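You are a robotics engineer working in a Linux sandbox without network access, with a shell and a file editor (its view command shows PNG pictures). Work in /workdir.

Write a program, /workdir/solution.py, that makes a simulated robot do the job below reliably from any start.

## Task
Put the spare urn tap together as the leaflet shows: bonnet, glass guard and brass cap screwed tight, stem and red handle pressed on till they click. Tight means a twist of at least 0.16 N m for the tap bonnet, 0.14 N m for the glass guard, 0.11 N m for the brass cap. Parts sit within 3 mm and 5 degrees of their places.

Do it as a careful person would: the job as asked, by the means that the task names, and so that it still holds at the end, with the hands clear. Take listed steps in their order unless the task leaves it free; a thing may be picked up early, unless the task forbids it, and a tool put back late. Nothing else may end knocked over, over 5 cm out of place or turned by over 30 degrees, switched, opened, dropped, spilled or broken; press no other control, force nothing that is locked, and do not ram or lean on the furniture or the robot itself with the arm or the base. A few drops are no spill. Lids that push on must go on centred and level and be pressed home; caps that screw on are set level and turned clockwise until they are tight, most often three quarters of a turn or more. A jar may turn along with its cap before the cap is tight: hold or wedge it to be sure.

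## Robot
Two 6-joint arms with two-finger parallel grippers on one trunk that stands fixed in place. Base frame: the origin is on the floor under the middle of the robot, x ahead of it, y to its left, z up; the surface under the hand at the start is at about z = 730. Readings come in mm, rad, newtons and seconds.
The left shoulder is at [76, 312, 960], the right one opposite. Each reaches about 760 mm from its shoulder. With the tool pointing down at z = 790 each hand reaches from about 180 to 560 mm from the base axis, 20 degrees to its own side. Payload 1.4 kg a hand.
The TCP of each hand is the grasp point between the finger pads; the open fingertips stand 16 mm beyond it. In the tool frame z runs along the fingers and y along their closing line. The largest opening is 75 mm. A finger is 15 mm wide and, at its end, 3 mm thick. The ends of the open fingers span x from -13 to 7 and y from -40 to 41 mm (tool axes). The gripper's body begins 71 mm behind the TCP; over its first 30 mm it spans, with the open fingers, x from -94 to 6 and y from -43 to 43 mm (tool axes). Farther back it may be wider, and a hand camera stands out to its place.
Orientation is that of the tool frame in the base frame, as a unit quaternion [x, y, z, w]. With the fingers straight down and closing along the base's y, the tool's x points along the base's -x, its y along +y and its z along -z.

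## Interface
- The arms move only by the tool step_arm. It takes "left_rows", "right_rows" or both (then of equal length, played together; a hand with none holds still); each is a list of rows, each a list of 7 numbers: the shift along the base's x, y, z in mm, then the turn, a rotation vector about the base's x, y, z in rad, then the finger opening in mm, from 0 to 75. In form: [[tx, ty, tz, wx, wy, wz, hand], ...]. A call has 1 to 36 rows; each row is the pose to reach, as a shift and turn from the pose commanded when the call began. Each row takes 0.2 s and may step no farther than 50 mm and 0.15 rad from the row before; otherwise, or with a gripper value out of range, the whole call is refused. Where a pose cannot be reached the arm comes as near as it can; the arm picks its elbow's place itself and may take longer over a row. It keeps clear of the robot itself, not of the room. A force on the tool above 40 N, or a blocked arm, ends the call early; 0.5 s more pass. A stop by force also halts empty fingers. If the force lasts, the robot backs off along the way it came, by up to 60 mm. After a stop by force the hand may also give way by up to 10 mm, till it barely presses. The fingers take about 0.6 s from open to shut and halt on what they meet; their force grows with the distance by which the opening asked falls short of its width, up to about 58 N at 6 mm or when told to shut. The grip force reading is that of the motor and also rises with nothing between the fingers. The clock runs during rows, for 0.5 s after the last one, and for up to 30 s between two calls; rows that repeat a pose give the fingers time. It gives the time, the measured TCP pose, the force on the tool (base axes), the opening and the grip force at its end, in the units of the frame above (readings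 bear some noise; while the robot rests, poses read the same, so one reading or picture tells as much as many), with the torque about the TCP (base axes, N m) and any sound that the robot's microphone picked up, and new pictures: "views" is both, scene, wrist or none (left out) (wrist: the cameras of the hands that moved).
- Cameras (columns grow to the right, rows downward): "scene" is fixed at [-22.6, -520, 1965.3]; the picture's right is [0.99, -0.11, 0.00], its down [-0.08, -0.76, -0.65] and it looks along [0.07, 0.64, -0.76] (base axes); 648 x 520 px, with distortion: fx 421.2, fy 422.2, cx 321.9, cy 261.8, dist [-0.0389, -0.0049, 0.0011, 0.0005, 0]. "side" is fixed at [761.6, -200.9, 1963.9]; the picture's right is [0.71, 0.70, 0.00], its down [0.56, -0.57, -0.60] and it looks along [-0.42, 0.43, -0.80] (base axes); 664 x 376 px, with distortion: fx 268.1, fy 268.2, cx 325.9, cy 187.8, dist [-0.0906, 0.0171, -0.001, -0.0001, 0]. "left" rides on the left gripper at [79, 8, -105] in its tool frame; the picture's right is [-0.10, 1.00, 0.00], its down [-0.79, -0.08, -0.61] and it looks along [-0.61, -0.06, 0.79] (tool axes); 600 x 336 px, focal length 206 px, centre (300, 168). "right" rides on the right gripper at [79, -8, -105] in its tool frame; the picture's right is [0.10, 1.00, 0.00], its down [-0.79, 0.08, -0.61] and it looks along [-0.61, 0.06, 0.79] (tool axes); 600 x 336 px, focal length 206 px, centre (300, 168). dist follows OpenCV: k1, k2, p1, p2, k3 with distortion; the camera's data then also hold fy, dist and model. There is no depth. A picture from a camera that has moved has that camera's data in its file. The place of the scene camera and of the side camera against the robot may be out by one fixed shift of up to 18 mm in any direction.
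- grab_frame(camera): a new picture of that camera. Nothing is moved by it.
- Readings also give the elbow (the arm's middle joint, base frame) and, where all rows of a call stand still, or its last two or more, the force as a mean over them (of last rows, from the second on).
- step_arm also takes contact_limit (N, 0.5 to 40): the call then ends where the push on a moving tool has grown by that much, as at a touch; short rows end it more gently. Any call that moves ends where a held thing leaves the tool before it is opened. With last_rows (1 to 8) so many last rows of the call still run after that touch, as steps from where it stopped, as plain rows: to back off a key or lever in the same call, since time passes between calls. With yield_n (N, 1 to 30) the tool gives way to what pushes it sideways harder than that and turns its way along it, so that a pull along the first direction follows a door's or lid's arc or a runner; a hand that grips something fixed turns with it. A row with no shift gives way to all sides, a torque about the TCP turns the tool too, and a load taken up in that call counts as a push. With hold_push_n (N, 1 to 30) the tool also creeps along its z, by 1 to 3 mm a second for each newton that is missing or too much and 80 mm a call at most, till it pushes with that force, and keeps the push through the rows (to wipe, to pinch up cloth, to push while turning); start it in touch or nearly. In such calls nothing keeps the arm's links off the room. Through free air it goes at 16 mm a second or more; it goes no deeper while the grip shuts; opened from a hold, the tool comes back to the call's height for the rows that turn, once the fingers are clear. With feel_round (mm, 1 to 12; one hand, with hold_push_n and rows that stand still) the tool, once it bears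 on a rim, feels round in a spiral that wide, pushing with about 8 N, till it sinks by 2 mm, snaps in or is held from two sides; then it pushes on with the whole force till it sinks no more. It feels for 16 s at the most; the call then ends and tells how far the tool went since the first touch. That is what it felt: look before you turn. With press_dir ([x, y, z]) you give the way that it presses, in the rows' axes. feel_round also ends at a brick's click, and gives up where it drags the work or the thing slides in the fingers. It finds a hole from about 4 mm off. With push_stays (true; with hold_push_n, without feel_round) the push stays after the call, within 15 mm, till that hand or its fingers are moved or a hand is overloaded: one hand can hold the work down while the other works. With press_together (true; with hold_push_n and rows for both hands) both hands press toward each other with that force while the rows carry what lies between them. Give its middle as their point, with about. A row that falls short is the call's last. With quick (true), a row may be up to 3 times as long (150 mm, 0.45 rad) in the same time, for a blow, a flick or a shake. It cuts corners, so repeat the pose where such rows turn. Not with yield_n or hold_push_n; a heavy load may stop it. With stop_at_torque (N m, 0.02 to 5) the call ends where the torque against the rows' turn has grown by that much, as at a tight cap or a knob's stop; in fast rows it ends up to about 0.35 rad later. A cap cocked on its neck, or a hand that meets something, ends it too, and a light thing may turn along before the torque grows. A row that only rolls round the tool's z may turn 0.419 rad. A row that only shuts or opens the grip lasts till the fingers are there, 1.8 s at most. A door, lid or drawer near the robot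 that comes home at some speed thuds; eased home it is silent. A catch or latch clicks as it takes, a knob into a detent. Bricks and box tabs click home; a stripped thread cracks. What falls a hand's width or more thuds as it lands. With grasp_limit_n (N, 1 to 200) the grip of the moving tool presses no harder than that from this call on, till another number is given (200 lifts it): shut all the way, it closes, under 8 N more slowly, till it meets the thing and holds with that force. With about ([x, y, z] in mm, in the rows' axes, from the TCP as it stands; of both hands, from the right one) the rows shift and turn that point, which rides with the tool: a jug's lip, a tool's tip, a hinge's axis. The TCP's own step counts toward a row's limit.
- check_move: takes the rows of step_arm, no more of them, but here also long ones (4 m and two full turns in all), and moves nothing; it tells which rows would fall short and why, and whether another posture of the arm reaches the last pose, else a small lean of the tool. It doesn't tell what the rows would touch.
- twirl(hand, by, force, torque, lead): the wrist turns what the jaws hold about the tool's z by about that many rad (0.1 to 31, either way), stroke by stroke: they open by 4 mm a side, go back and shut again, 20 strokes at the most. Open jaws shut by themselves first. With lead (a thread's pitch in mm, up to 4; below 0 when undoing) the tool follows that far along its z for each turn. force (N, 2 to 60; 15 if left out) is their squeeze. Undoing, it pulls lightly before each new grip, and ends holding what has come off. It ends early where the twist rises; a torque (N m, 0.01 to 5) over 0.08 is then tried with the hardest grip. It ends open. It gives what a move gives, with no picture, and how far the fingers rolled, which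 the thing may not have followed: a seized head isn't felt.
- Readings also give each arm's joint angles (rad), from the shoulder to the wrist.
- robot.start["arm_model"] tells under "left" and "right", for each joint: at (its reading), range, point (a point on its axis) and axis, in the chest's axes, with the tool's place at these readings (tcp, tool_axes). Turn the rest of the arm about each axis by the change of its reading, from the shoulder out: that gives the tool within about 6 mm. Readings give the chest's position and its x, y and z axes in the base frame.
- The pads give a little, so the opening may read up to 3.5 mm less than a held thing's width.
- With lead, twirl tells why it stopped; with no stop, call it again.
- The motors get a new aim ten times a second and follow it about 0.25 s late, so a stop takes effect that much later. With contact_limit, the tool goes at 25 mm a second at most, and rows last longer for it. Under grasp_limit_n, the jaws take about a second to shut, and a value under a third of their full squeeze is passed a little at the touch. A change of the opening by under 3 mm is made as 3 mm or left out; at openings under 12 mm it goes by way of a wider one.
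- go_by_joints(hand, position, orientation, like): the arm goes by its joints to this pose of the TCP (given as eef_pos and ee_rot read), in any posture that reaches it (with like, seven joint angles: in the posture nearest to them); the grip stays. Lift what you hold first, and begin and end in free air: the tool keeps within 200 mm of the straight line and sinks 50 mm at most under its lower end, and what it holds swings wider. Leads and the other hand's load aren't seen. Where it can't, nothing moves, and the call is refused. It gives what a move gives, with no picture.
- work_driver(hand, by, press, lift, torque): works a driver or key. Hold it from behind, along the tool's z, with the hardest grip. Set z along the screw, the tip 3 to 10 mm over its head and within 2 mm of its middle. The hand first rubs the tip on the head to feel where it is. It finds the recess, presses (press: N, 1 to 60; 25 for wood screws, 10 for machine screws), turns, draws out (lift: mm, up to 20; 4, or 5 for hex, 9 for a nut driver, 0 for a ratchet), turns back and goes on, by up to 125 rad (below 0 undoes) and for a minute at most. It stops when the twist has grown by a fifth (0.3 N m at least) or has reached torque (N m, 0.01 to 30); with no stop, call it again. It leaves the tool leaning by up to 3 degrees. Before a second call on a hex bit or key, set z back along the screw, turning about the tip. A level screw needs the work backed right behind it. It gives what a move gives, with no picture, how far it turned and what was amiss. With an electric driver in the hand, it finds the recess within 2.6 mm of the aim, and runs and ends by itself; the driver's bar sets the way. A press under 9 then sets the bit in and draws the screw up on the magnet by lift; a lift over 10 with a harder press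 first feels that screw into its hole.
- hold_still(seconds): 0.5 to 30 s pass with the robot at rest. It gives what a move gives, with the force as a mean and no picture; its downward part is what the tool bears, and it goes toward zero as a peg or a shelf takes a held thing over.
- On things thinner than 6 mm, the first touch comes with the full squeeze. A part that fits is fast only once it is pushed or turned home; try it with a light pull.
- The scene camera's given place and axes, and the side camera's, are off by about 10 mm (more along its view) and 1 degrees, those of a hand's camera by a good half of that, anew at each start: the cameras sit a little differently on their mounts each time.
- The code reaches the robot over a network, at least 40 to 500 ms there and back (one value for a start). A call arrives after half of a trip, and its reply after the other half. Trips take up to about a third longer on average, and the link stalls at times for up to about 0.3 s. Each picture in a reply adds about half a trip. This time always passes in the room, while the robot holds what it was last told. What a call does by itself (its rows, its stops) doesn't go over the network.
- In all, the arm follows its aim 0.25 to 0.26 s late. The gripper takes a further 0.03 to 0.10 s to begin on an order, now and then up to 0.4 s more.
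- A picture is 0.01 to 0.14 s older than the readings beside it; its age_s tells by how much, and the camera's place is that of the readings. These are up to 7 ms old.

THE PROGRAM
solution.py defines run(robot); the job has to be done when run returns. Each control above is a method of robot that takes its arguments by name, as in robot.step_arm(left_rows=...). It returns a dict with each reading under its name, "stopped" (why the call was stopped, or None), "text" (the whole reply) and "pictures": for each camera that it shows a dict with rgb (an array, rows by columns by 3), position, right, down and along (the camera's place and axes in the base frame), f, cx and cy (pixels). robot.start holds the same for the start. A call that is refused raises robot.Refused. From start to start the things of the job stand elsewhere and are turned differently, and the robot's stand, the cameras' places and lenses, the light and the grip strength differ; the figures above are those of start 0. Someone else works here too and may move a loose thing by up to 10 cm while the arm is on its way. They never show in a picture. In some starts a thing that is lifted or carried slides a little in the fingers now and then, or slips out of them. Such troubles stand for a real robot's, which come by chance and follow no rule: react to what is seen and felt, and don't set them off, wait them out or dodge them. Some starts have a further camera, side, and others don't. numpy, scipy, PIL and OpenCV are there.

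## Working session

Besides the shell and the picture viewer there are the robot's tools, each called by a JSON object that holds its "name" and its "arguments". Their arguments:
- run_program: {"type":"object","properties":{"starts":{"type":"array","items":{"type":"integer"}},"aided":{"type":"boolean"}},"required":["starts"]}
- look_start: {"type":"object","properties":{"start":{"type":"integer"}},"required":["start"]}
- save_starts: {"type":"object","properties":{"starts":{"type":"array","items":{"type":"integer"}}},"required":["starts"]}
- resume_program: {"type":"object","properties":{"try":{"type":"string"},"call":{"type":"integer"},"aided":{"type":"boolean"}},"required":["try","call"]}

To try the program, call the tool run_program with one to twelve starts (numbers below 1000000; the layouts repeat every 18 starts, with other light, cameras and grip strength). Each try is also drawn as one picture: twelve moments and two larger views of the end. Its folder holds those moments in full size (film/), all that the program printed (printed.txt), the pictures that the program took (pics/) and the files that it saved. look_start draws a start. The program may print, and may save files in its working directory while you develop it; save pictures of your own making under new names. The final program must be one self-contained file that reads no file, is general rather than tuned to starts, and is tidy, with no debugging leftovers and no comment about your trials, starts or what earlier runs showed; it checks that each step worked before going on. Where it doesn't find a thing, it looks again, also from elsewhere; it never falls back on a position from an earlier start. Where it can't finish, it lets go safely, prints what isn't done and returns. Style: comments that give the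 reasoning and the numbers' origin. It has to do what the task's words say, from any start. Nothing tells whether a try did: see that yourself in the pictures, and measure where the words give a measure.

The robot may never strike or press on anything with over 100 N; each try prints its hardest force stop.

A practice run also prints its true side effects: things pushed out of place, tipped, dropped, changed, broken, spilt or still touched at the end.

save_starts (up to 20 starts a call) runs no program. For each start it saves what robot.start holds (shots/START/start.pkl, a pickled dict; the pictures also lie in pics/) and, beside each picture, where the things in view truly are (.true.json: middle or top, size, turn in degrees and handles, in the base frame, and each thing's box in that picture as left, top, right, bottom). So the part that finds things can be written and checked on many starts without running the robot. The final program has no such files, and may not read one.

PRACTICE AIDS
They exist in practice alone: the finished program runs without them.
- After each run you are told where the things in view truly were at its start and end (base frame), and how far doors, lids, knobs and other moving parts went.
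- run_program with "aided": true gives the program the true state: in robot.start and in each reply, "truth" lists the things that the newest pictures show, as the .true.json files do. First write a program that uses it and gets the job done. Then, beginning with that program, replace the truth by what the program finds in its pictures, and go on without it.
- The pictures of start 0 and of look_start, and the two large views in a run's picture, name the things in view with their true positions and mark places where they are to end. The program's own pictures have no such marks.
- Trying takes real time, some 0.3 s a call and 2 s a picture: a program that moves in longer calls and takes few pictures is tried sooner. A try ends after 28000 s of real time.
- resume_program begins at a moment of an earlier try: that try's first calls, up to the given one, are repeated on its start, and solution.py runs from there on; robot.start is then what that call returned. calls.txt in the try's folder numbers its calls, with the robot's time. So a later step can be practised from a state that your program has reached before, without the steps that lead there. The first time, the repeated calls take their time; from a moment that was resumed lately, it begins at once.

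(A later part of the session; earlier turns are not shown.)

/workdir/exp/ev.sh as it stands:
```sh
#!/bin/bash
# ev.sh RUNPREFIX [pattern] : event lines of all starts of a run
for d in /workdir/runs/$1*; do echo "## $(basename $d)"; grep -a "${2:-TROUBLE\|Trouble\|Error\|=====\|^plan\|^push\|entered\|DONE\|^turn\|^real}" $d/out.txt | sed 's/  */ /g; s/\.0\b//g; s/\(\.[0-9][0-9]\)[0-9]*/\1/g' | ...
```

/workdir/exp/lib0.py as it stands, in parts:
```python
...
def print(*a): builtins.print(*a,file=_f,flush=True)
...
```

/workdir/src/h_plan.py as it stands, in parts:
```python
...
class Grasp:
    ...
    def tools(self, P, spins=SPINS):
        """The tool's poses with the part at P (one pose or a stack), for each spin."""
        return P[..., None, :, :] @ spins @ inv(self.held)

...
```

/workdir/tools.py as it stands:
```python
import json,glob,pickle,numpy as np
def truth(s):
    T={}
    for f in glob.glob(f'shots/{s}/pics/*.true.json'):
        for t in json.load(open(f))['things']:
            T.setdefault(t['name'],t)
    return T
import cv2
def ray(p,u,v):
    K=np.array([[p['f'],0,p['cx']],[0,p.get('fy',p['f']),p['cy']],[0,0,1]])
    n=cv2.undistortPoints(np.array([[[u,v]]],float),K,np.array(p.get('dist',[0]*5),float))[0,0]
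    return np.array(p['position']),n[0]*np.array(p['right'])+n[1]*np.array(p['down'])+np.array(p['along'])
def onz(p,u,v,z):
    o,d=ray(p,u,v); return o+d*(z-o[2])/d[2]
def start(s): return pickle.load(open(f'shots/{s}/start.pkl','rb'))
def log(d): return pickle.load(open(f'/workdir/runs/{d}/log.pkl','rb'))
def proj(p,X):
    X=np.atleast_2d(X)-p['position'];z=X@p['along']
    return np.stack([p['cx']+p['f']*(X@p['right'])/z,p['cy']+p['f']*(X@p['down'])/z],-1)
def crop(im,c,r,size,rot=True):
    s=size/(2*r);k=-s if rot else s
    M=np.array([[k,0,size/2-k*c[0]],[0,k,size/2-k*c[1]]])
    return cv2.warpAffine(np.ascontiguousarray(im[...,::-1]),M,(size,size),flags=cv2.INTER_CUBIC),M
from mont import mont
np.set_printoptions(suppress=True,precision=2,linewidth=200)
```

```bash
cd /workdir && ls runs | tail -12; exp/ev.sh 012; cat exp/brief.py sub.py mont.py; ls start0/pics; cat exp/offline.py exp/t_plan.py
```

```text
010_start14
010_start4
010_start7
010_start9
011_start0
011_start10
011_start3
011_start8
012_start0
012_start10
012_start3
012_start8
## 012_start0
===== seat
plan left alpha 30.00 [ 3. 0. 15.79] cost 3.02 w 20.90
entered True 88.2 gate 95.7 until 88.5 ([519, -24, 821], 114, 2)
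DONE seat ([520, -24, 810], 114, 0) 78.4 stand ([517, 15, 776], 4, 0)
===== stem
plan left alpha 82.5 [ 8.41 0. 12.31] cost 3.97 w 7.03
 say('=====',st.name);pl,g,T=fetch(b,st);f=Fitting(pl,g,T);f.approach()
 raise Trouble(f"the {part.name} is not in the hand as it should be")
<run_path>.Trouble: the stem is not in the hand as it should be
real 222 cpu 41 MB 316
## 012_start10
===== seat
plan left alpha 37.5 [ 3.98 0. 15.14] cost 3.19 w 20.90
entered False 92 gate 95.7 until 89 ([558, -6, 827], -64, 1)
DONE seat ([558, -5, 810], -61, 0) 78.1 stand ([537, 27, 776], 32, 0)
===== stem
plan left alpha 127.5 [-8.64 0. 18.98] cost 8.65 w 14.96
plan right alpha 59.99 [ 7.16 0. 18.5 ] cost 2.62 w 7.03
entered True 103.5 gate 120.1 until 103 ([558, -5, 836], 175, 0)
pushing right 30.00 [ 3.5 0. 16.66] lever 86.53
push 5 102.1 [4.3 2.7 6.2] None
push 10 100.5 [ 2.4 1.4 10.2] None
push 15 98.2 [-1.2 -1.6 14.3] None
push 20 96.6 [-1.7 -2.3 17.8] None
push 25 93 [-0.1 0.4 19.9] None
push 30 91.5 [-0.8 -0.9 23.4] None
push 35 86.5 [ 4.7 3.4 25.8] None
push 40 84.5 [ 5.9 3.6 28.7] None
push 45 82.7 [ 8.2 6.1 34.6] None
push 50 81.1 [-1.9 -1.5 36. ] None
DONE stem ([558, -5, 835], 175, 0) 103.4 stand ([537, 27, 776], 32, 0)
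===== spring
      2 TROUBLE no hand can take the spring where it lies
plan left alpha 67.50 [ 4.04 0. 15.8 ] cost 5.90 w 12.87
TROUBLE the spring is not where it was
      3 TROUBLE no hand can take the spring where it lies
 say('=====',st.name);pl,g,T=fetch(b,st);f=Fitting(pl,g,T);f.approach()
 raise Trouble('no')
<run_path>.Trouble: no
real 365 cpu 72 MB 315
## 012_start3
===== seat
plan left alpha 30.00 [ 3. 0. 15.79] cost 2.87 w 20.90
entered True 88.8 gate 95.7 until 88.8 ([526, 70, 821], -90, 1)
DONE seat ([525, 70, 810], -90, 0) 77.8 stand ([511, 105, 776], 24, 0)
===== stem
plan left alpha 59.99 [15.82 0. 23.5 ] cost 4.52 w 7.03
entered True 103.6 gate 119.9 until 103 ([525, 69, 836], 168, 1)
pushing left 22.49 [ 2.33 0. 17.24] lever 44.41
push 5 102.6 [-4.8 2.4 1.4] None
push 10 101.2 [-1.7 1.7 6.9] None
push 15 100.2 [-3.6 2. 10.6] None
push 20 99.2 [-2.5 1.7 16.1] None
push 25 97.8 [-0.8 1.3 21. ] None
push 30 95.6 [-1.5 0.9 24.1] None
push 35 92 [ 1.7 -1.6 26.9] None
push 40 89.1 [ 3.4 -0.5 28.9] None
push 45 88 [ 3.5 -1.4 33.7] None
push 50 99 [-1.4 1.2 16.2] stopped in row 2 (left hand): the force on the tool passed its limit at 40 N (the readings are from aft
DONE stem ([525, 71, 835], 170, 4) 101.1 stand ([511, 105, 776], 24, 0)
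===== spring
plan left alpha 37.5 [ 0.94 0. 11.17] cost 1.41 w 12.87
TROUBLE the spring is not where it was
plan left alpha 44.99 [ 1.33 0. 13.83] cost 1.75 w 12.87
entered True 104.5 gate 138.1 until 105 ([527, 69, 836], 126, 5)
DONE spring ([527, 69, 835], 126, 0) 103.6 stand ([511, 105, 776], 24, 0)
===== bonnet
plan left alpha 37.5 [ 7.02 0. 19.11] cost 1.21 w 24.33
TROUBLE the fingers missed the bonnet
      5 TROUBLE the bonnet is not in sight
 say('=====',st.name);pl,g,T=fetch(b,st);f=Fitting(pl,g,T);f.approach()
 raise Trouble('no')
<run_path>.Trouble: no
real 476 cpu 71 MB 314
## 012_start8
===== seat
plan left alpha 67.50 [ 6.81 0. 11.44] cost 3.88 w 20.90
entered True 87.6 gate 95.7 until 87.3 ([515, 2, 819], 94, 1)
DONE seat ([515, 1, 810], 94, 0) 78.4 stand ([516, 39, 776], -2, 0)
===== stem
plan left alpha 67.50 [16.98 0. 21.15] cost 3.60 w 7.03
entered True 104.1 gate 120.5 until 103 ([515, 1, 836], 135, 1)
pushing right 22.49 [ 2.33 0. 17.24] lever 55.47
push 5 102.6 [3.9 3. 8.7] None
push 10 101.5 [-3.6 -1.4 8.8] None
push 15 99.7 [-0.2 -0.4 14.8] None
push 20 98 [ 0.3 1.5 19.7] None
push 25 95.7 [ 1.2 1.2 23.9] None
push 30 93.6 [ 2. 2.7 25.7] None
push 35 88.9 [ 0.6 4.5 25.3] None
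push 40 87 [ 2.6 5. 30.4] None
push 45 85.7 [ 4. 5.3 35. ] None
push 50 98.8 [-4.7 -3.6 15.4] stopped in row 2 (right hand): the force on the tool passed its limit at 41 N (the readings are from
DONE stem ([515, 2, 835], 139, 0) 102.5 stand ([516, 39, 776], -2, 0)
===== spring
plan left alpha 59.99 [ 1.96 0. 15.5 ] cost 3.02 w 12.87
TROUBLE the spring is not where it was
plan left alpha 52.49 [ 1.67 0. 13.44] cost 2.35 w 12.87
TROUBLE the spring is not where it was
plan left alpha 59.99 [ 3.7 0. 16.5] cost 3.17 w 12.87
TROUBLE the fingers missed the spring
plan left alpha 59.99 [ 1.96 0. 13. ] cost 2.47 w 12.87
TROUBLE the fingers missed the spring
plan left alpha 59.99 [ 1.96 0. 10. ] cost 2.21 w 12.87
TROUBLE the fingers missed the spring
TROUBLE no hand can take the spring where it lies
 say('=====',st.name);pl,g,T=fetch(b,st);f=Fitting(pl,g,T);f.approach()
 raise Trouble('no')
<run_path>.Trouble: no
real 387 cpu 68 MB 317
import sys,re
# brief.py run [from] [to] : log without the step lines (only those with contact / stops)
L=open(f'/workdir/runs/{sys.argv[1]}/out.txt').read().split('\n');a=int(sys.argv[2]) if len(sys.argv)>2 else 0;b=int(sys.argv[3]) if len(sys.argv)>3 else 99999;full=len(sys.argv)>4;n=0
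for l in L:
    m=re.match(r'  #(\d+)',l)
    if m: n=int(m.group(1))
    if not a<=n<=b: continue
    l=re.sub(r'\[ +','[',re.sub(r' +',' ',l)).replace(' ]',']').replace('-0.0,','0,').replace(' 0.0,',' 0,').replace(', ',',')
    if m and not full:
        F=[float(x) for x in re.search(r'F \[(.*?)\]',l).group(1).split()];T=[float(x) for x in re.search(r'T \[(.*?)\]',l).group(1).split()]
        if abs(F[2])<3.5 and max(map(abs,T))<0.3 and not re.search(r"\[.(?!stops so)[a-z]",l) and re.search(r'op \S+ \S+ (lag|$)',l): continue
    print((f'{n} ' if not m else '')+l[:230])
def sub(p,*pairs):
    p='/workdir/'+p;s=open(p).read()
    for a,b in zip(pairs[::2],pairs[1::2]):
        assert s.count(a)==1,(p,a,s.count(a))
        s=s.replace(a,b)
    open(p,'w').write(s)
def between(p,a,b,new):
    p='/workdir/'+p;s=open(p).read();i=s.index(a);j=s.index(b,i) if b else len(s)
    open(p,'w').write(s[:i]+new+s[j:])
import sys,cv2,numpy as np
# usage: mont.py cols scale rot180 files...
def mont(ims,cols,out='/tmp/a.png'):
    h=max(i.shape[0] for i in ims);w=max(i.shape[1] for i in ims)
    ims=[cv2.copyMakeBorder(i,0,h-i.shape[0],0,w-i.shape[1],cv2.BORDER_CONSTANT) for i in ims]
    while len(ims)%cols: ims.append(ims[0]*0)
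    cv2.imwrite(out,np.vstack([np.hstack(ims[i:i+cols]) for i in range(0,len(ims),cols)]))
if __name__=='__main__':
    cols=int(sys.argv[1]);sc=float(sys.argv[2]);rot=int(sys.argv[3]);ims=[]
    for f in sys.argv[4:]:
        im=cv2.imread(f)
        if rot: im=im[::-1,::-1].copy()
        im=cv2.resize(im,None,fx=sc,fy=sc,interpolation=cv2.INTER_CUBIC if sc>1 else cv2.INTER_AREA)
        cv2.putText(im,f.split('/')[-1][:-4],(3,12),0,0.4,(0,255,255),1);ims.append(im)
    mont(ims,cols)
000_left.json
000_left.png
000_right.json
000_right.png
000_scene.json
000_scene.png
000_side.json
000_side.png
exec(open('/workdir/dev.py').read())
NAMES={'seat':'silicone seat','stem':'tap stem','spring':'tap spring','bonnet':'tap bonnet','handle':'red tap handle','bush':'rubber bush','tube':'sight glass tube','guard':'glass guard','cap':'brass cap','stand':'tap service stand'}
class Fake:
    def __init__(s,st): s.start=st
def load(d,name='views.pkl'):
    D=pickle.load(open(f'/workdir/runs/{d}/{name}','rb'));b=Bench(Fake(start(0)))
    b.stand.put(D['stand'],spread(.1,.01))
    for t,T in zip(b.boards,D['boards']): t.put(T,spread(.1,.01))
    vs=[];cache={}
    for e in D['views']:
        v=View(e['pic'],e['T']);v.camera=Thing(b.world,'view',None) if len(vs)<20 else type('C',(),{})()
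        if len(vs)<20: v.camera.put(e['T'],spread(.4,.1))
        else: v.camera.T=e['T']
        v.hands=[]
        for so,T in e['hands']:
            k=(len(so),so[0][1].tobytes())
            if k not in cache: cache[k]=Shape(so)
            v.hands.append((cache[k],T))
        v.truth,v.side,v.n,v.tag=e['truth'],e['side'],e['n'],e['tag'];v.arm=0;b.stage(v);vs.append(v)
    return b,vs
def offset(b,tr):
    t=tr[NAMES['stand']];return carry(b.stand.T,[0,3,46])-t['centre']
S7=[1,2,3,5,6,8,10,11,13,14,15,16]
cv2.setNumThreads(0)
def recs(d):
    R=pickle.load(open(f'/workdir/runs/{d}/recs.pkl','rb'));F=sorted((f for f in glob.glob(f'/workdir/runs/{d}/pics/*t.png')),key=lambda f:int(os.path.basename(f).split('_')[0]))
    for e,f in zip(R[::-1],F[::-1]): e['file']=f;assert e['side'] in f,(f,e['side'])
    return R
def scene(d,rs):
    """bench and views for some records of a run (things as of the last one)"""
    b=Bench(Fake(start(0)));vs=[]
    for k,t in enumerate([*b.boards,b.stand,*b.parts.values()]):
        e=rs[-1]['things'].get(t.name+str(k)*(t.name=='board'))
        if e: t.put(e[0],spread(.1,.01))
    for e in rs:
        v=View({**e['pic'],'rgb':cv2.imread(e['file'])[...,::-1]},e['T']);v.camera=Thing(b.world,'view',None);v.camera.put(e['T'],spread(.3,.07))
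        v.hands=[(gripper(e['hands'][0][0]),e['hands'][0][1]),(bulk(e['hands'][1][0]),e['hands'][1][1])];v.truth,v.side,v.n,v.tag=e['truth'],e['side'],e['n'],e['tag'];v.arm=0;vs.append(b.stage(v))
    return b,vs
def ck(d,name):
    """bench from a checkpoint"""
    D=pickle.load(open(f'/workdir/runs/{d}/ck_{name}.pkl','rb'));b=Bench(Fake(D['start']));th=b.world.things
    for t,(nm,slot,local,known,h,leads) in zip(th,D['things']):
        t.slot,t.local,t.known,t.leads=slot,local,known,leads;t.holder=None if h is None else b.arms[h[1]] if h[0]=='a' else th[h[1]]
    b.world.mean,b.world.cov=D['mean'],D['cov']
    for a,(aim,reading,ordered) in zip(b.arms,D['arms']): a.aim,a.reading,a.ordered,a.opening=aim,reading,ordered,ordered;a.errors=a.chain.error_twists(reading)
    b.cameras=[th[k] for k in D['views']];b.last_view=View(D['start']['pictures']['left'],np.eye(4));b.truth=D['truth'];return b
def alpha(g): return round(np.arctan2(-g.held[0,2],-g.held[2,2])/DEG)
exec(open('/workdir/exp/offline.py').read())
import time
for s in [int(a) for a in sys.argv[1].split(',')]:
    b,vs=load(f'007_start{s}');tr=vs[-1].truth;off=offset(b,tr)
    f=f'/tmp/parts{s}.pkl'
    if not os.path.exists(f):
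        D={}
        for n in ['handle','bush','cap','bonnet','seat','stem','guard','tube','spring']:
            p=b.parts[n];t=tr[NAMES[n]];c=t['centre']+off;fits=[f_ for f_ in b.search(p,vs,c[:2],(45,45)) if abs(angle(f_.T[:3,2],Z)/DEG-t['tilt'])<20 and norm(f_.T[:3,3]-c)<6]
            D[n]=fits[0].T if fits and t['tilt']>3 else pose(c)
        pickle.dump(D,open(f,'wb'))
    for n,T in pickle.load(open(f,'rb')).items(): b.parts[n].put(T,spread(1,1))
    print('start',s,b.stand.place.round(),heading(b.stand.T[:3,0])//DEG)
    def d(g): return f'{g.arm.side[0]} a{(np.arctan2(-g.held[0,2],-g.held[2,2]))/DEG:.0f} c{g.cost:.1f}'
    for st in STEPS:
        t0=time.time();pl=Plan(b,st);p=pl.part
        try:
            g,T=pl.take();k=pl.grasps.index(g);direct=pl.final[k]<=pl.to_go[k]
            kb=np.argmin(pl.final)
            print(f'  {st.name:7s} tilt{angle(p.T[:3,2],Z)/DEG:4.0f} cost{pl.cost:5.1f} {d(g)}', 'direct' if direct else 'via', f'final{pl.final[k]:.1f} best {d(pl.grasps[kb])} {pl.final[kb]:.1f}',f'{time.time()-t0:.1f}s',flush=True)
        except Trouble as e: print('  ',e,pl.final.min())
        p.put(pl.at_height(st.home),spread(1,1),b.stand)
```

View /workdir/start0/pics/000_scene.png

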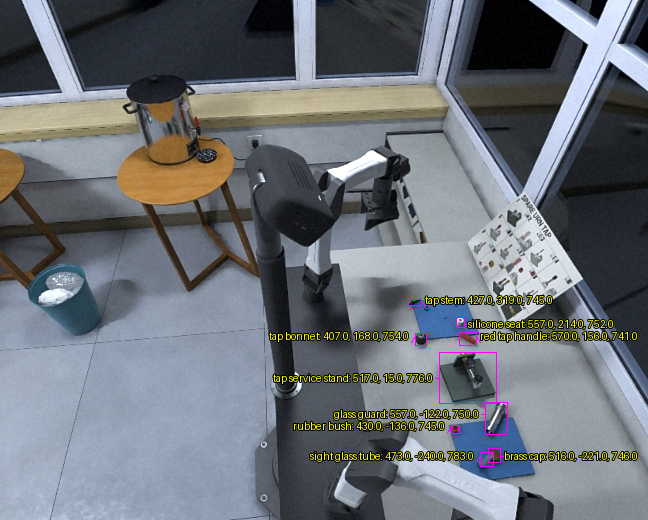

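```bash
cd /workdir && for s in 8 3; do echo "### $s"; awk '/===== spring/{f=1} f' runs/012_start$s/out.txt | grep -a "sight\|TROUBLE\|located\|^plan\|TRUTH\|grasp_limit" | sed 's/  */ /g' | cut -c1-170 | head -34; done
```

```text
### 8
 sight l spring sup0.54 seen1.00 moved [-0. 0. -0.3 0.1 0.2 0. ] err [287.5 -78.7 -7.9] tilt76:0 z16
 sight l spring sup0.41 seen1.00 moved [ 0.2 -0. 0.2 -0.1 0.1 0.1] err [287.8 -78.7 -7.7] tilt76:0 z16
located [714.7 217.1 739.7] z[-0.39 -0.89 0.24] yaw156.1 [287.8 -78.7 -7.7] tilt76:0 z16
plan left alpha 59.99999999999997 [ 1.96 0. 15.5 ] cost 3.02222769171097 w 12.87751699115013
 sight l spring sup0.26 seen1.00 moved [-0.1 0. -0. -0.2 -0.2 0.2] err [287.7 -78.6 -7.7] tilt76:0 z16
 sight l spring sup0.27 seen0.95 moved [-0.4 0. -0.2 0.1 0.1 1.1] err [287.2 -78.6 -7.9] tilt76:0 z16
 sight l spring sup0.19 seen1.00 BAD moved [0. 0. 0. 0. 0. 0.] err [287.2 -78.6 -7.9] tilt76:0 z16
TROUBLE the spring is not where it was
 sight l spring sup0.48 seen1.00 moved [-0. 0.1 -0.1 0.4 0. -0.3] err [291.8 -79.8 -5.7] tilt74:0 z16
 sight l spring sup0.29 seen1.00 moved [ 0.2 -0.1 0.3 -0.4 0.4 0.3] err [292. -79.9 -5.3] tilt73:0 z16
located [718.8 216. 742.1] z[-0.4 -0.87 0.28] yaw155.4 [292. -79.9 -5.3] tilt73:0 z16
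plan left alpha 52.499999999999986 [ 1.67 0. 13.44] cost 2.3552857945500962 w 12.87751699115013
 sight l spring sup0.17 seen1.00 BAD moved [0. 0. 0. 0. 0. 0.] err [292. -79.9 -5.3] tilt73:0 z16
TROUBLE the spring is not where it was
 sight l spring sup0.61 seen1.00 moved [ 0.1 0. -0.1 0.4 0. -0.2] err [290.5 -79.3 -7.6] tilt78:0 z16
 sight l spring sup0.51 seen1.00 moved [-0.2 -0. 0.2 0. 0. 0. ] err [290.2 -79.3 -7.4] tilt78:0 z16
located [717.1 216.5 740.1] z[-0.3 -0.93 0.21] yaw161.3 [290.2 -79.3 -7.4] tilt78:0 z16
plan left alpha 59.99999999999997 [ 3.7 0. 16.5] cost 3.1723682778832574 w 12.87751699115013
 sight l spring sup0.34 seen1.00 moved [-0.3 0. 0.1 -1.1 0.9 2.8] err [289.9 -79.2 -7.3] tilt77:0 z16
 sight l spring sup0.38 seen0.93 moved [-0.4 -0. 0.1 0.1 -0.1 0.8] err [289.5 -79.3 -7.2] tilt77:0 z16
 sight l spring sup0.30 seen1.00 moved [ 0. 0.2 0.5 0.6 0. -0.1] err [289.4 -79. -6.6] tilt78:0 z16
 #235 t366 step l (1, [0.0, 0.0, 0.0, 0.0, 0.0, 0.0, 0.0]) {'grasp_limit_n': 10} p [705.5 212.3 746.3] F [ 0.4 -0.5 0.5] T [ 0.04 -0.02 0. ] op 0.0 4.6 ['stops so far: 1,
 #236 t367 step l (1, [0.0, 0.0, 0.0, 0.0, 0.0, 0.0, 20.9]) {'grasp_limit_n': 200} p [709.5 212.2 750.4] F [ 4.6 -1.8 0.3] T [-0.03 0.02 -0.04] op 20.9 0.1 ['stops so far
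TROUBLE the fingers missed the spring
 sight l spring sup0.54 seen1.00 moved [ 0.1 -0.8 0. 0.5 0.1 -0.7] err [293.6 -80.6 -4.5] tilt76:0 z16
 sight l spring sup0.51 seen1.00 moved [-0.1 0.1 -0.7 0.1 -0.4 -0.1] err [293.5 -80.5 -5.2] tilt76:0 z16
located [720.5 215.4 742.3] z[-0.39 -0.89 0.24] yaw156.1 [293.5 -80.5 -5.2] tilt76:0 z16
plan left alpha 59.99999999999997 [ 1.96 0. 13. ] cost 2.472148806266735 w 12.87751699115013
 sight l spring sup0.41 seen1.00 moved [-0.4 0.2 0. -2.2 2.6 5. ] err [293.1 -80.2 -5.2] tilt73:0 z16
 sight l spring sup0.46 seen0.85 moved [-0.4 0.1 0. -0.4 -0.1 0.5] err [292.7 -80.1 -5.2] tilt73:0 z16
 sight l spring sup0.33 seen1.00 moved [-0.4 0.1 0.1 0.5 -0.3 -0.1] err [292.2 -80. -5.1] tilt73:0 z16
 #257 t399 step l (1, [0.0, 0.0, 0.0, 0.0, 0.0, 0.0, 0.0]) {'grasp_limit_n': 10} p [715.6 214.7 752.6] F [-6.3 0.9 1. ] T [-0.03 -0.06 0.02] op 0.0 0.1 ['stops so far: 1,
 #258 t401 step l (1, [0.0, 0.0, 0.0, 0.0, 0.0, 0.0, 20.9]) {'grasp_limit_n': 200} p [715.7 214.5 753.1] F [0.1 0. 0.8] T [0. 0.01 0.01] op 20.9 0.1 ['stops so far: 1, th
TROUBLE the fingers missed the spring
### 3
 sight l spring sup0.43 seen0.79 moved [-0.4 -0.1 0.1 0.5 0.2 0.1] err [ 2.5 -0.3 -2.3] tilt3:0 z16
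 sight l spring sup0.61 seen0.80 moved [ 0.3 -0. -0.1 -0. -0. 0. ] err [ 2.8 -0.3 -2.3] tilt3:0 z16
located [644.8 306.4 745. ] z[0.02 0.05 1. ] yaw0.1 [ 2.8 -0.3 -2.3] tilt3:0 z16
plan left alpha 37.5 [ 0.94 0. 11.17] cost 1.4175870972892421 w 12.87751699115013
 sight l spring sup0.46 seen0.73 moved [ 0.1 0. 0.2 0.5 -0.4 0.1] err [ 2.9 -0.2 -2.2] tilt2:0 z16
 sight l spring sup0.33 seen0.77 moved [-0.5 -0.6 0.2 -0.3 0.4 0.2] err [ 2.4 -0.7 -2.2] tilt3:0 z16
 sight l spring sup0.16 seen0.78 BAD moved [0. 0. 0. 0. 0. 0.] err [ 2.4 -0.7 -2.3] tilt3:0 z16
TROUBLE the spring is not where it was
 sight l spring sup0.45 seen0.73 moved [-0.3 0.4 -1. -0.4 -0.3 0.4] err [ 2.4 0.4 -3.2] tilt13:0 z16
 sight l spring sup0.48 seen0.76 moved [ 0.3 -0.1 0.1 0.4 -1.4 -0.6] err [ 2.7 0.3 -3. ] tilt12:0 z16
located [644.7 306.9 744.4] z[ 0.15 -0.14 0.98] yaw-0.8 [ 2.7 0.3 -3. ] tilt12:0 z16
plan left alpha 44.99999999999999 [ 1.33 0. 13.83] cost 1.7590013274882705 w 12.87751699115013
 sight l spring sup0.32 seen0.72 moved [-0.3 -0.3 0.2 0.2 -1. -0.5] err [ 2.3 -0. -2.9] tilt11:0 z16
 sight l spring sup0.39 seen0.69 moved [-0.2 -0.3 0.4 -0.3 -1. -0.3] err [ 2.3 -0.3 -2.5] tilt11:0 z16
 sight l spring sup0.34 seen0.77 moved [ 0.1 0.2 -0.4 -0.1 -0. -0.3] err [ 2.3 -0.1 -3. ] tilt10:0 z16
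 #227 t288 step l (1, [0.0, 0.0, 0.0, 0.0, 0.0, 0.0, 0.0]) {'grasp_limit_n': 10} p [639.5 308.1 754.5] F [4. 0.9 1.8] T [0.03 0.06 0.02] op 13.5 8.8 ['stops so far: 1, th
 sight l spring sup0.30 seen0.63 moved [ 0.1 -0.1 0.9 -0. -0.1 -0. ] err [ 1.4 -1.1 -1.8] tilt10:3 z45
 sight l spring sup0.66 seen0.62 moved [-0.3 0.2 0.3 -0. -0.1 -0. ] err [ 0.8 0.8 -1. ] tilt0:10 z154
 #233 t294 step r (1, [0.0, 0.0, 0.0, 0.0, 0.0, 0.0, 0.0]) {'grasp_limit_n': 200} p [ 272.7 -374.6 927.9] F [-0.4 0.1 -0.2] T [-0.01 0. -0.01] op 0.0 37.5 ['stops so far:
 sight r stem sup0.83 seen0.64 moved [-0.1 0. 0.5 0.1 0. -0. ] err [ 0.2 0.6 -3.5] tilt0:0 z105
 sight r spring sup0.50 seen0.40 moved [ 0.2 -0.2 0.1 -2.3 -3.2 0. ] err [ 0.1 0.4 -2.2] tilt4:10 z147
 sight l stem sup0.83 seen0.65 moved [-0.1 -0.1 0.4 0.2 -0.1 -0.2] err [ 0.1 0.5 -3. ] tilt0:0 z105
 sight l spring sup0.60 seen0.63 moved [-0.1 -0. -0.3 -0.4 -0.5 0. ] err [-0. 0.5 -2.3] tilt5:10 z147
 sight r stem sup0.83 seen0.58 moved [-0. 0. 0.1 0. -0. -0. ] err [ 0.1 0.5 -2.9] tilt0:0 z105
 sight r spring sup0.49 seen0.35 moved [-0.2 0.1 0.2 -0.8 -1.1 0. ] err [-0.4 -0.8 -0.5] tilt1:5 z140
 sight l stem sup0.82 seen0.56 moved [-0.1 -0.1 0.1 -0. -0.1 -0.1] err [-0. 0.3 -2.9] tilt0:0 z105
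 sight l spring sup0.68 seen0.60 moved [-0. 0. -0. 0. -0.1 -0. ] err [ 0.1 0.4 -1.8] tilt1:5 z141
 sight r stem sup0.78 seen0.10 BAD moved [0. 0. 0. 0. 0. 0.] err [ 0. 1.3 -2.9] tilt0:0 z105
 sight r spring sup0.71 seen0.18 moved [-0.1 0.1 -0. -0.2 -0.3 0. ] err [-0.3 0.8 -1.5] tilt0:5 z106
 sight l stem sup0.79 seen0.41 moved [ 0. 0. 0.2 0.2 0.1 -0.1] err [ 0.1 1.4 -2.8] tilt0:0 z105
 sight l spring sup0.33 seen0.31 moved [-0.1 0.1 -0.2 -0.1 -0.2 0. ] err [-0.2 0.8 -1.9] tilt1:5 z106
 #264 t321 step l (1, [0.0, 0.0, 0.0, 0.0, 0.0, 0.0, 20.9]) {'grasp_limit_n': 200} p [525.8 70.3 844.2] F [ 1.2 -1.1 0.5] T [0.04 0.01 0.02] op 21.3 0.0 ['stops so far: 1
 sight l spring sup0.44 seen0.73 moved [ 0.1 0.1 -1. 0. -0. -0. ] err [-0.7 1.4 -1. ] tilt0:0 z105
 sight r spring sup0.48 seen0.47 moved [ 0.2 -0.1 -0.4 0. -0. 0. ] err [-0.5 1.3 -1.4] tilt0:0 z105
```

```bash
cd /workdir && grep -ah -o "stopped[^[]*left the tool[^[]*" runs/*/out.txt | sort | uniq -c | head -5; grep -ah -o "heard[^']*" runs/*/out.txt | sort | uniq -c; cat dev.py | head -30; python3 - <<'E'
exec(open('/workdir/tools.py').read())
import numpy as np
mx={}
for s in range(18):
    t=truth(s)
    for k,v in (t.items() if isinstance(t,dict) else [(x['name'],x) for x in t]):
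        mx.setdefault(k,[]).append(v['centre'])
for k,v in mx.items():
    v=np.array(v);print(k,len(v),v.min(0),v.max(0))
E
```

```text
      1 stopped in row 1 (left hand): the held thing left the tool; the commanded pose is now the measured one 
      1 stopped in row 1 (left hand): the held thing left the tool; the commanded pose is now the measured one'] lag 
      1 stopped in row 4 (right hand): the held thing left the tool; the commanded pose is now the measured one 
      1 stopped in row 4 (right hand): the held thing left the tool; the commanded pose is now the measured one'] lag 
      3 heard: snap
      2 heard: thud
      1 heard: thud, thud, thud
# loads the src modules into one namespace for offline work
import glob,sys,os
sys.path.insert(0,'/workdir')
from tools import *
for _f in sorted(glob.glob('/workdir/src/[a-y]_*.py')): exec(compile(open(_f).read(),_f,'exec'))
def draw(view,items,c=None,r=None,size=400,gam=0.7):
    im=np.clip(255*(np.maximum(view.image,0)/1.35)**gam,0,255).astype('uint8')
    if c is None:
        s=size/600;M=np.array([[-s,0,599*s],[0,-s,335*s]]);o=cv2.warpAffine(im[...,::-1].copy(),M,(size,int(336*s)),flags=cv2.INTER_CUBIC)
    else:
        d=(c-view.T[:3,3])@view.T[:3,2];o,M=crop(im,view.project(c),r*view.f/d,size)
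    for shape,T in items:
        e=Edges(shape,T,view,500)
        for uv,ou in zip(e.uv,e.outer):
            x,y=np.round(M@[uv[0],uv[1],1]).astype(int)
            if 0<=x<o.shape[1] and 0<=y<o.shape[0]: o[y:y+1+(size>=380),x:x+1+(size>=380)]=(0,255,0) if ou else (255,0,255)
    return o
def tool_of(r,h): return pose(r[h+'_eef_pos'],Rotation.from_quat(r[h+'_ee_rot']).as_matrix())
def cam_of(c): return pose(c['position'],Rotation.from_matrix(np.array([c['right'],c['down'],c['along']]).T).as_matrix())
def mount_of(r,h): return inv(tool_of(r,h))@cam_of(r['pictures'][h])
def learn(build,th,sig,groups,reaches=(5,3,3,2,2,1.5,1.5,1.5),quiet=False):
    """build(th,arg)->solids ; groups: dicts views=[(view,arg)],prior,doubt,T"""
    keys=[k for k in th if sig.get(k,sig.get('*',0))>0];th0=dict(th);S=np.array([sig.get(k,sig.get('*',0)) for k in keys]);n=len(keys)
    for reach in reaches:
        cache={};A=np.diag(1/S**2);b=np.array([th0[k]-th[k] for k in keys])/S**2;back=[]
        for G in groups:
            K=np.linalg.inv(G['doubt']@G['doubt'].T+1e-9*np.eye(6));H=np.zeros((6+n,6+n));g=np.zeros(6+n);sup=[]
            for view,arg in G['views']:
                if arg not in cache:
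                    so=build(th,arg);sh=Shape(so)
tap service stand 18 [479. -78. 776.] [609. 127. 776.]
silicone seat 18 [398. 146. 740.] [662. 397. 752.]
tap spring 17 [427. 161. 738.] [608. 439. 746.]
rubber bush 18 [ 430. -316.  740.] [ 588. -107.  745.]
sight glass tube 18 [ 469. -341.  783.] [ 529. -137.  783.]
tap stem 18 [411. 175. 737.] [672. 389. 745.]
tap bonnet 18 [403. 127. 754.] [661. 389. 758.]
red tap handle 18 [411. 105. 741.] [585. 352. 745.]
glass guard 18 [ 438. -413.  744.] [666. -88. 752.]
brass cap 18 [ 410. -313.  743.] [620. -52. 746.]
second tap parts board 11 [ 514. -301.  744.] [568. -96. 744.]
first tap parts board 16 [512. 150. 740.] [571. 337. 740.]
```

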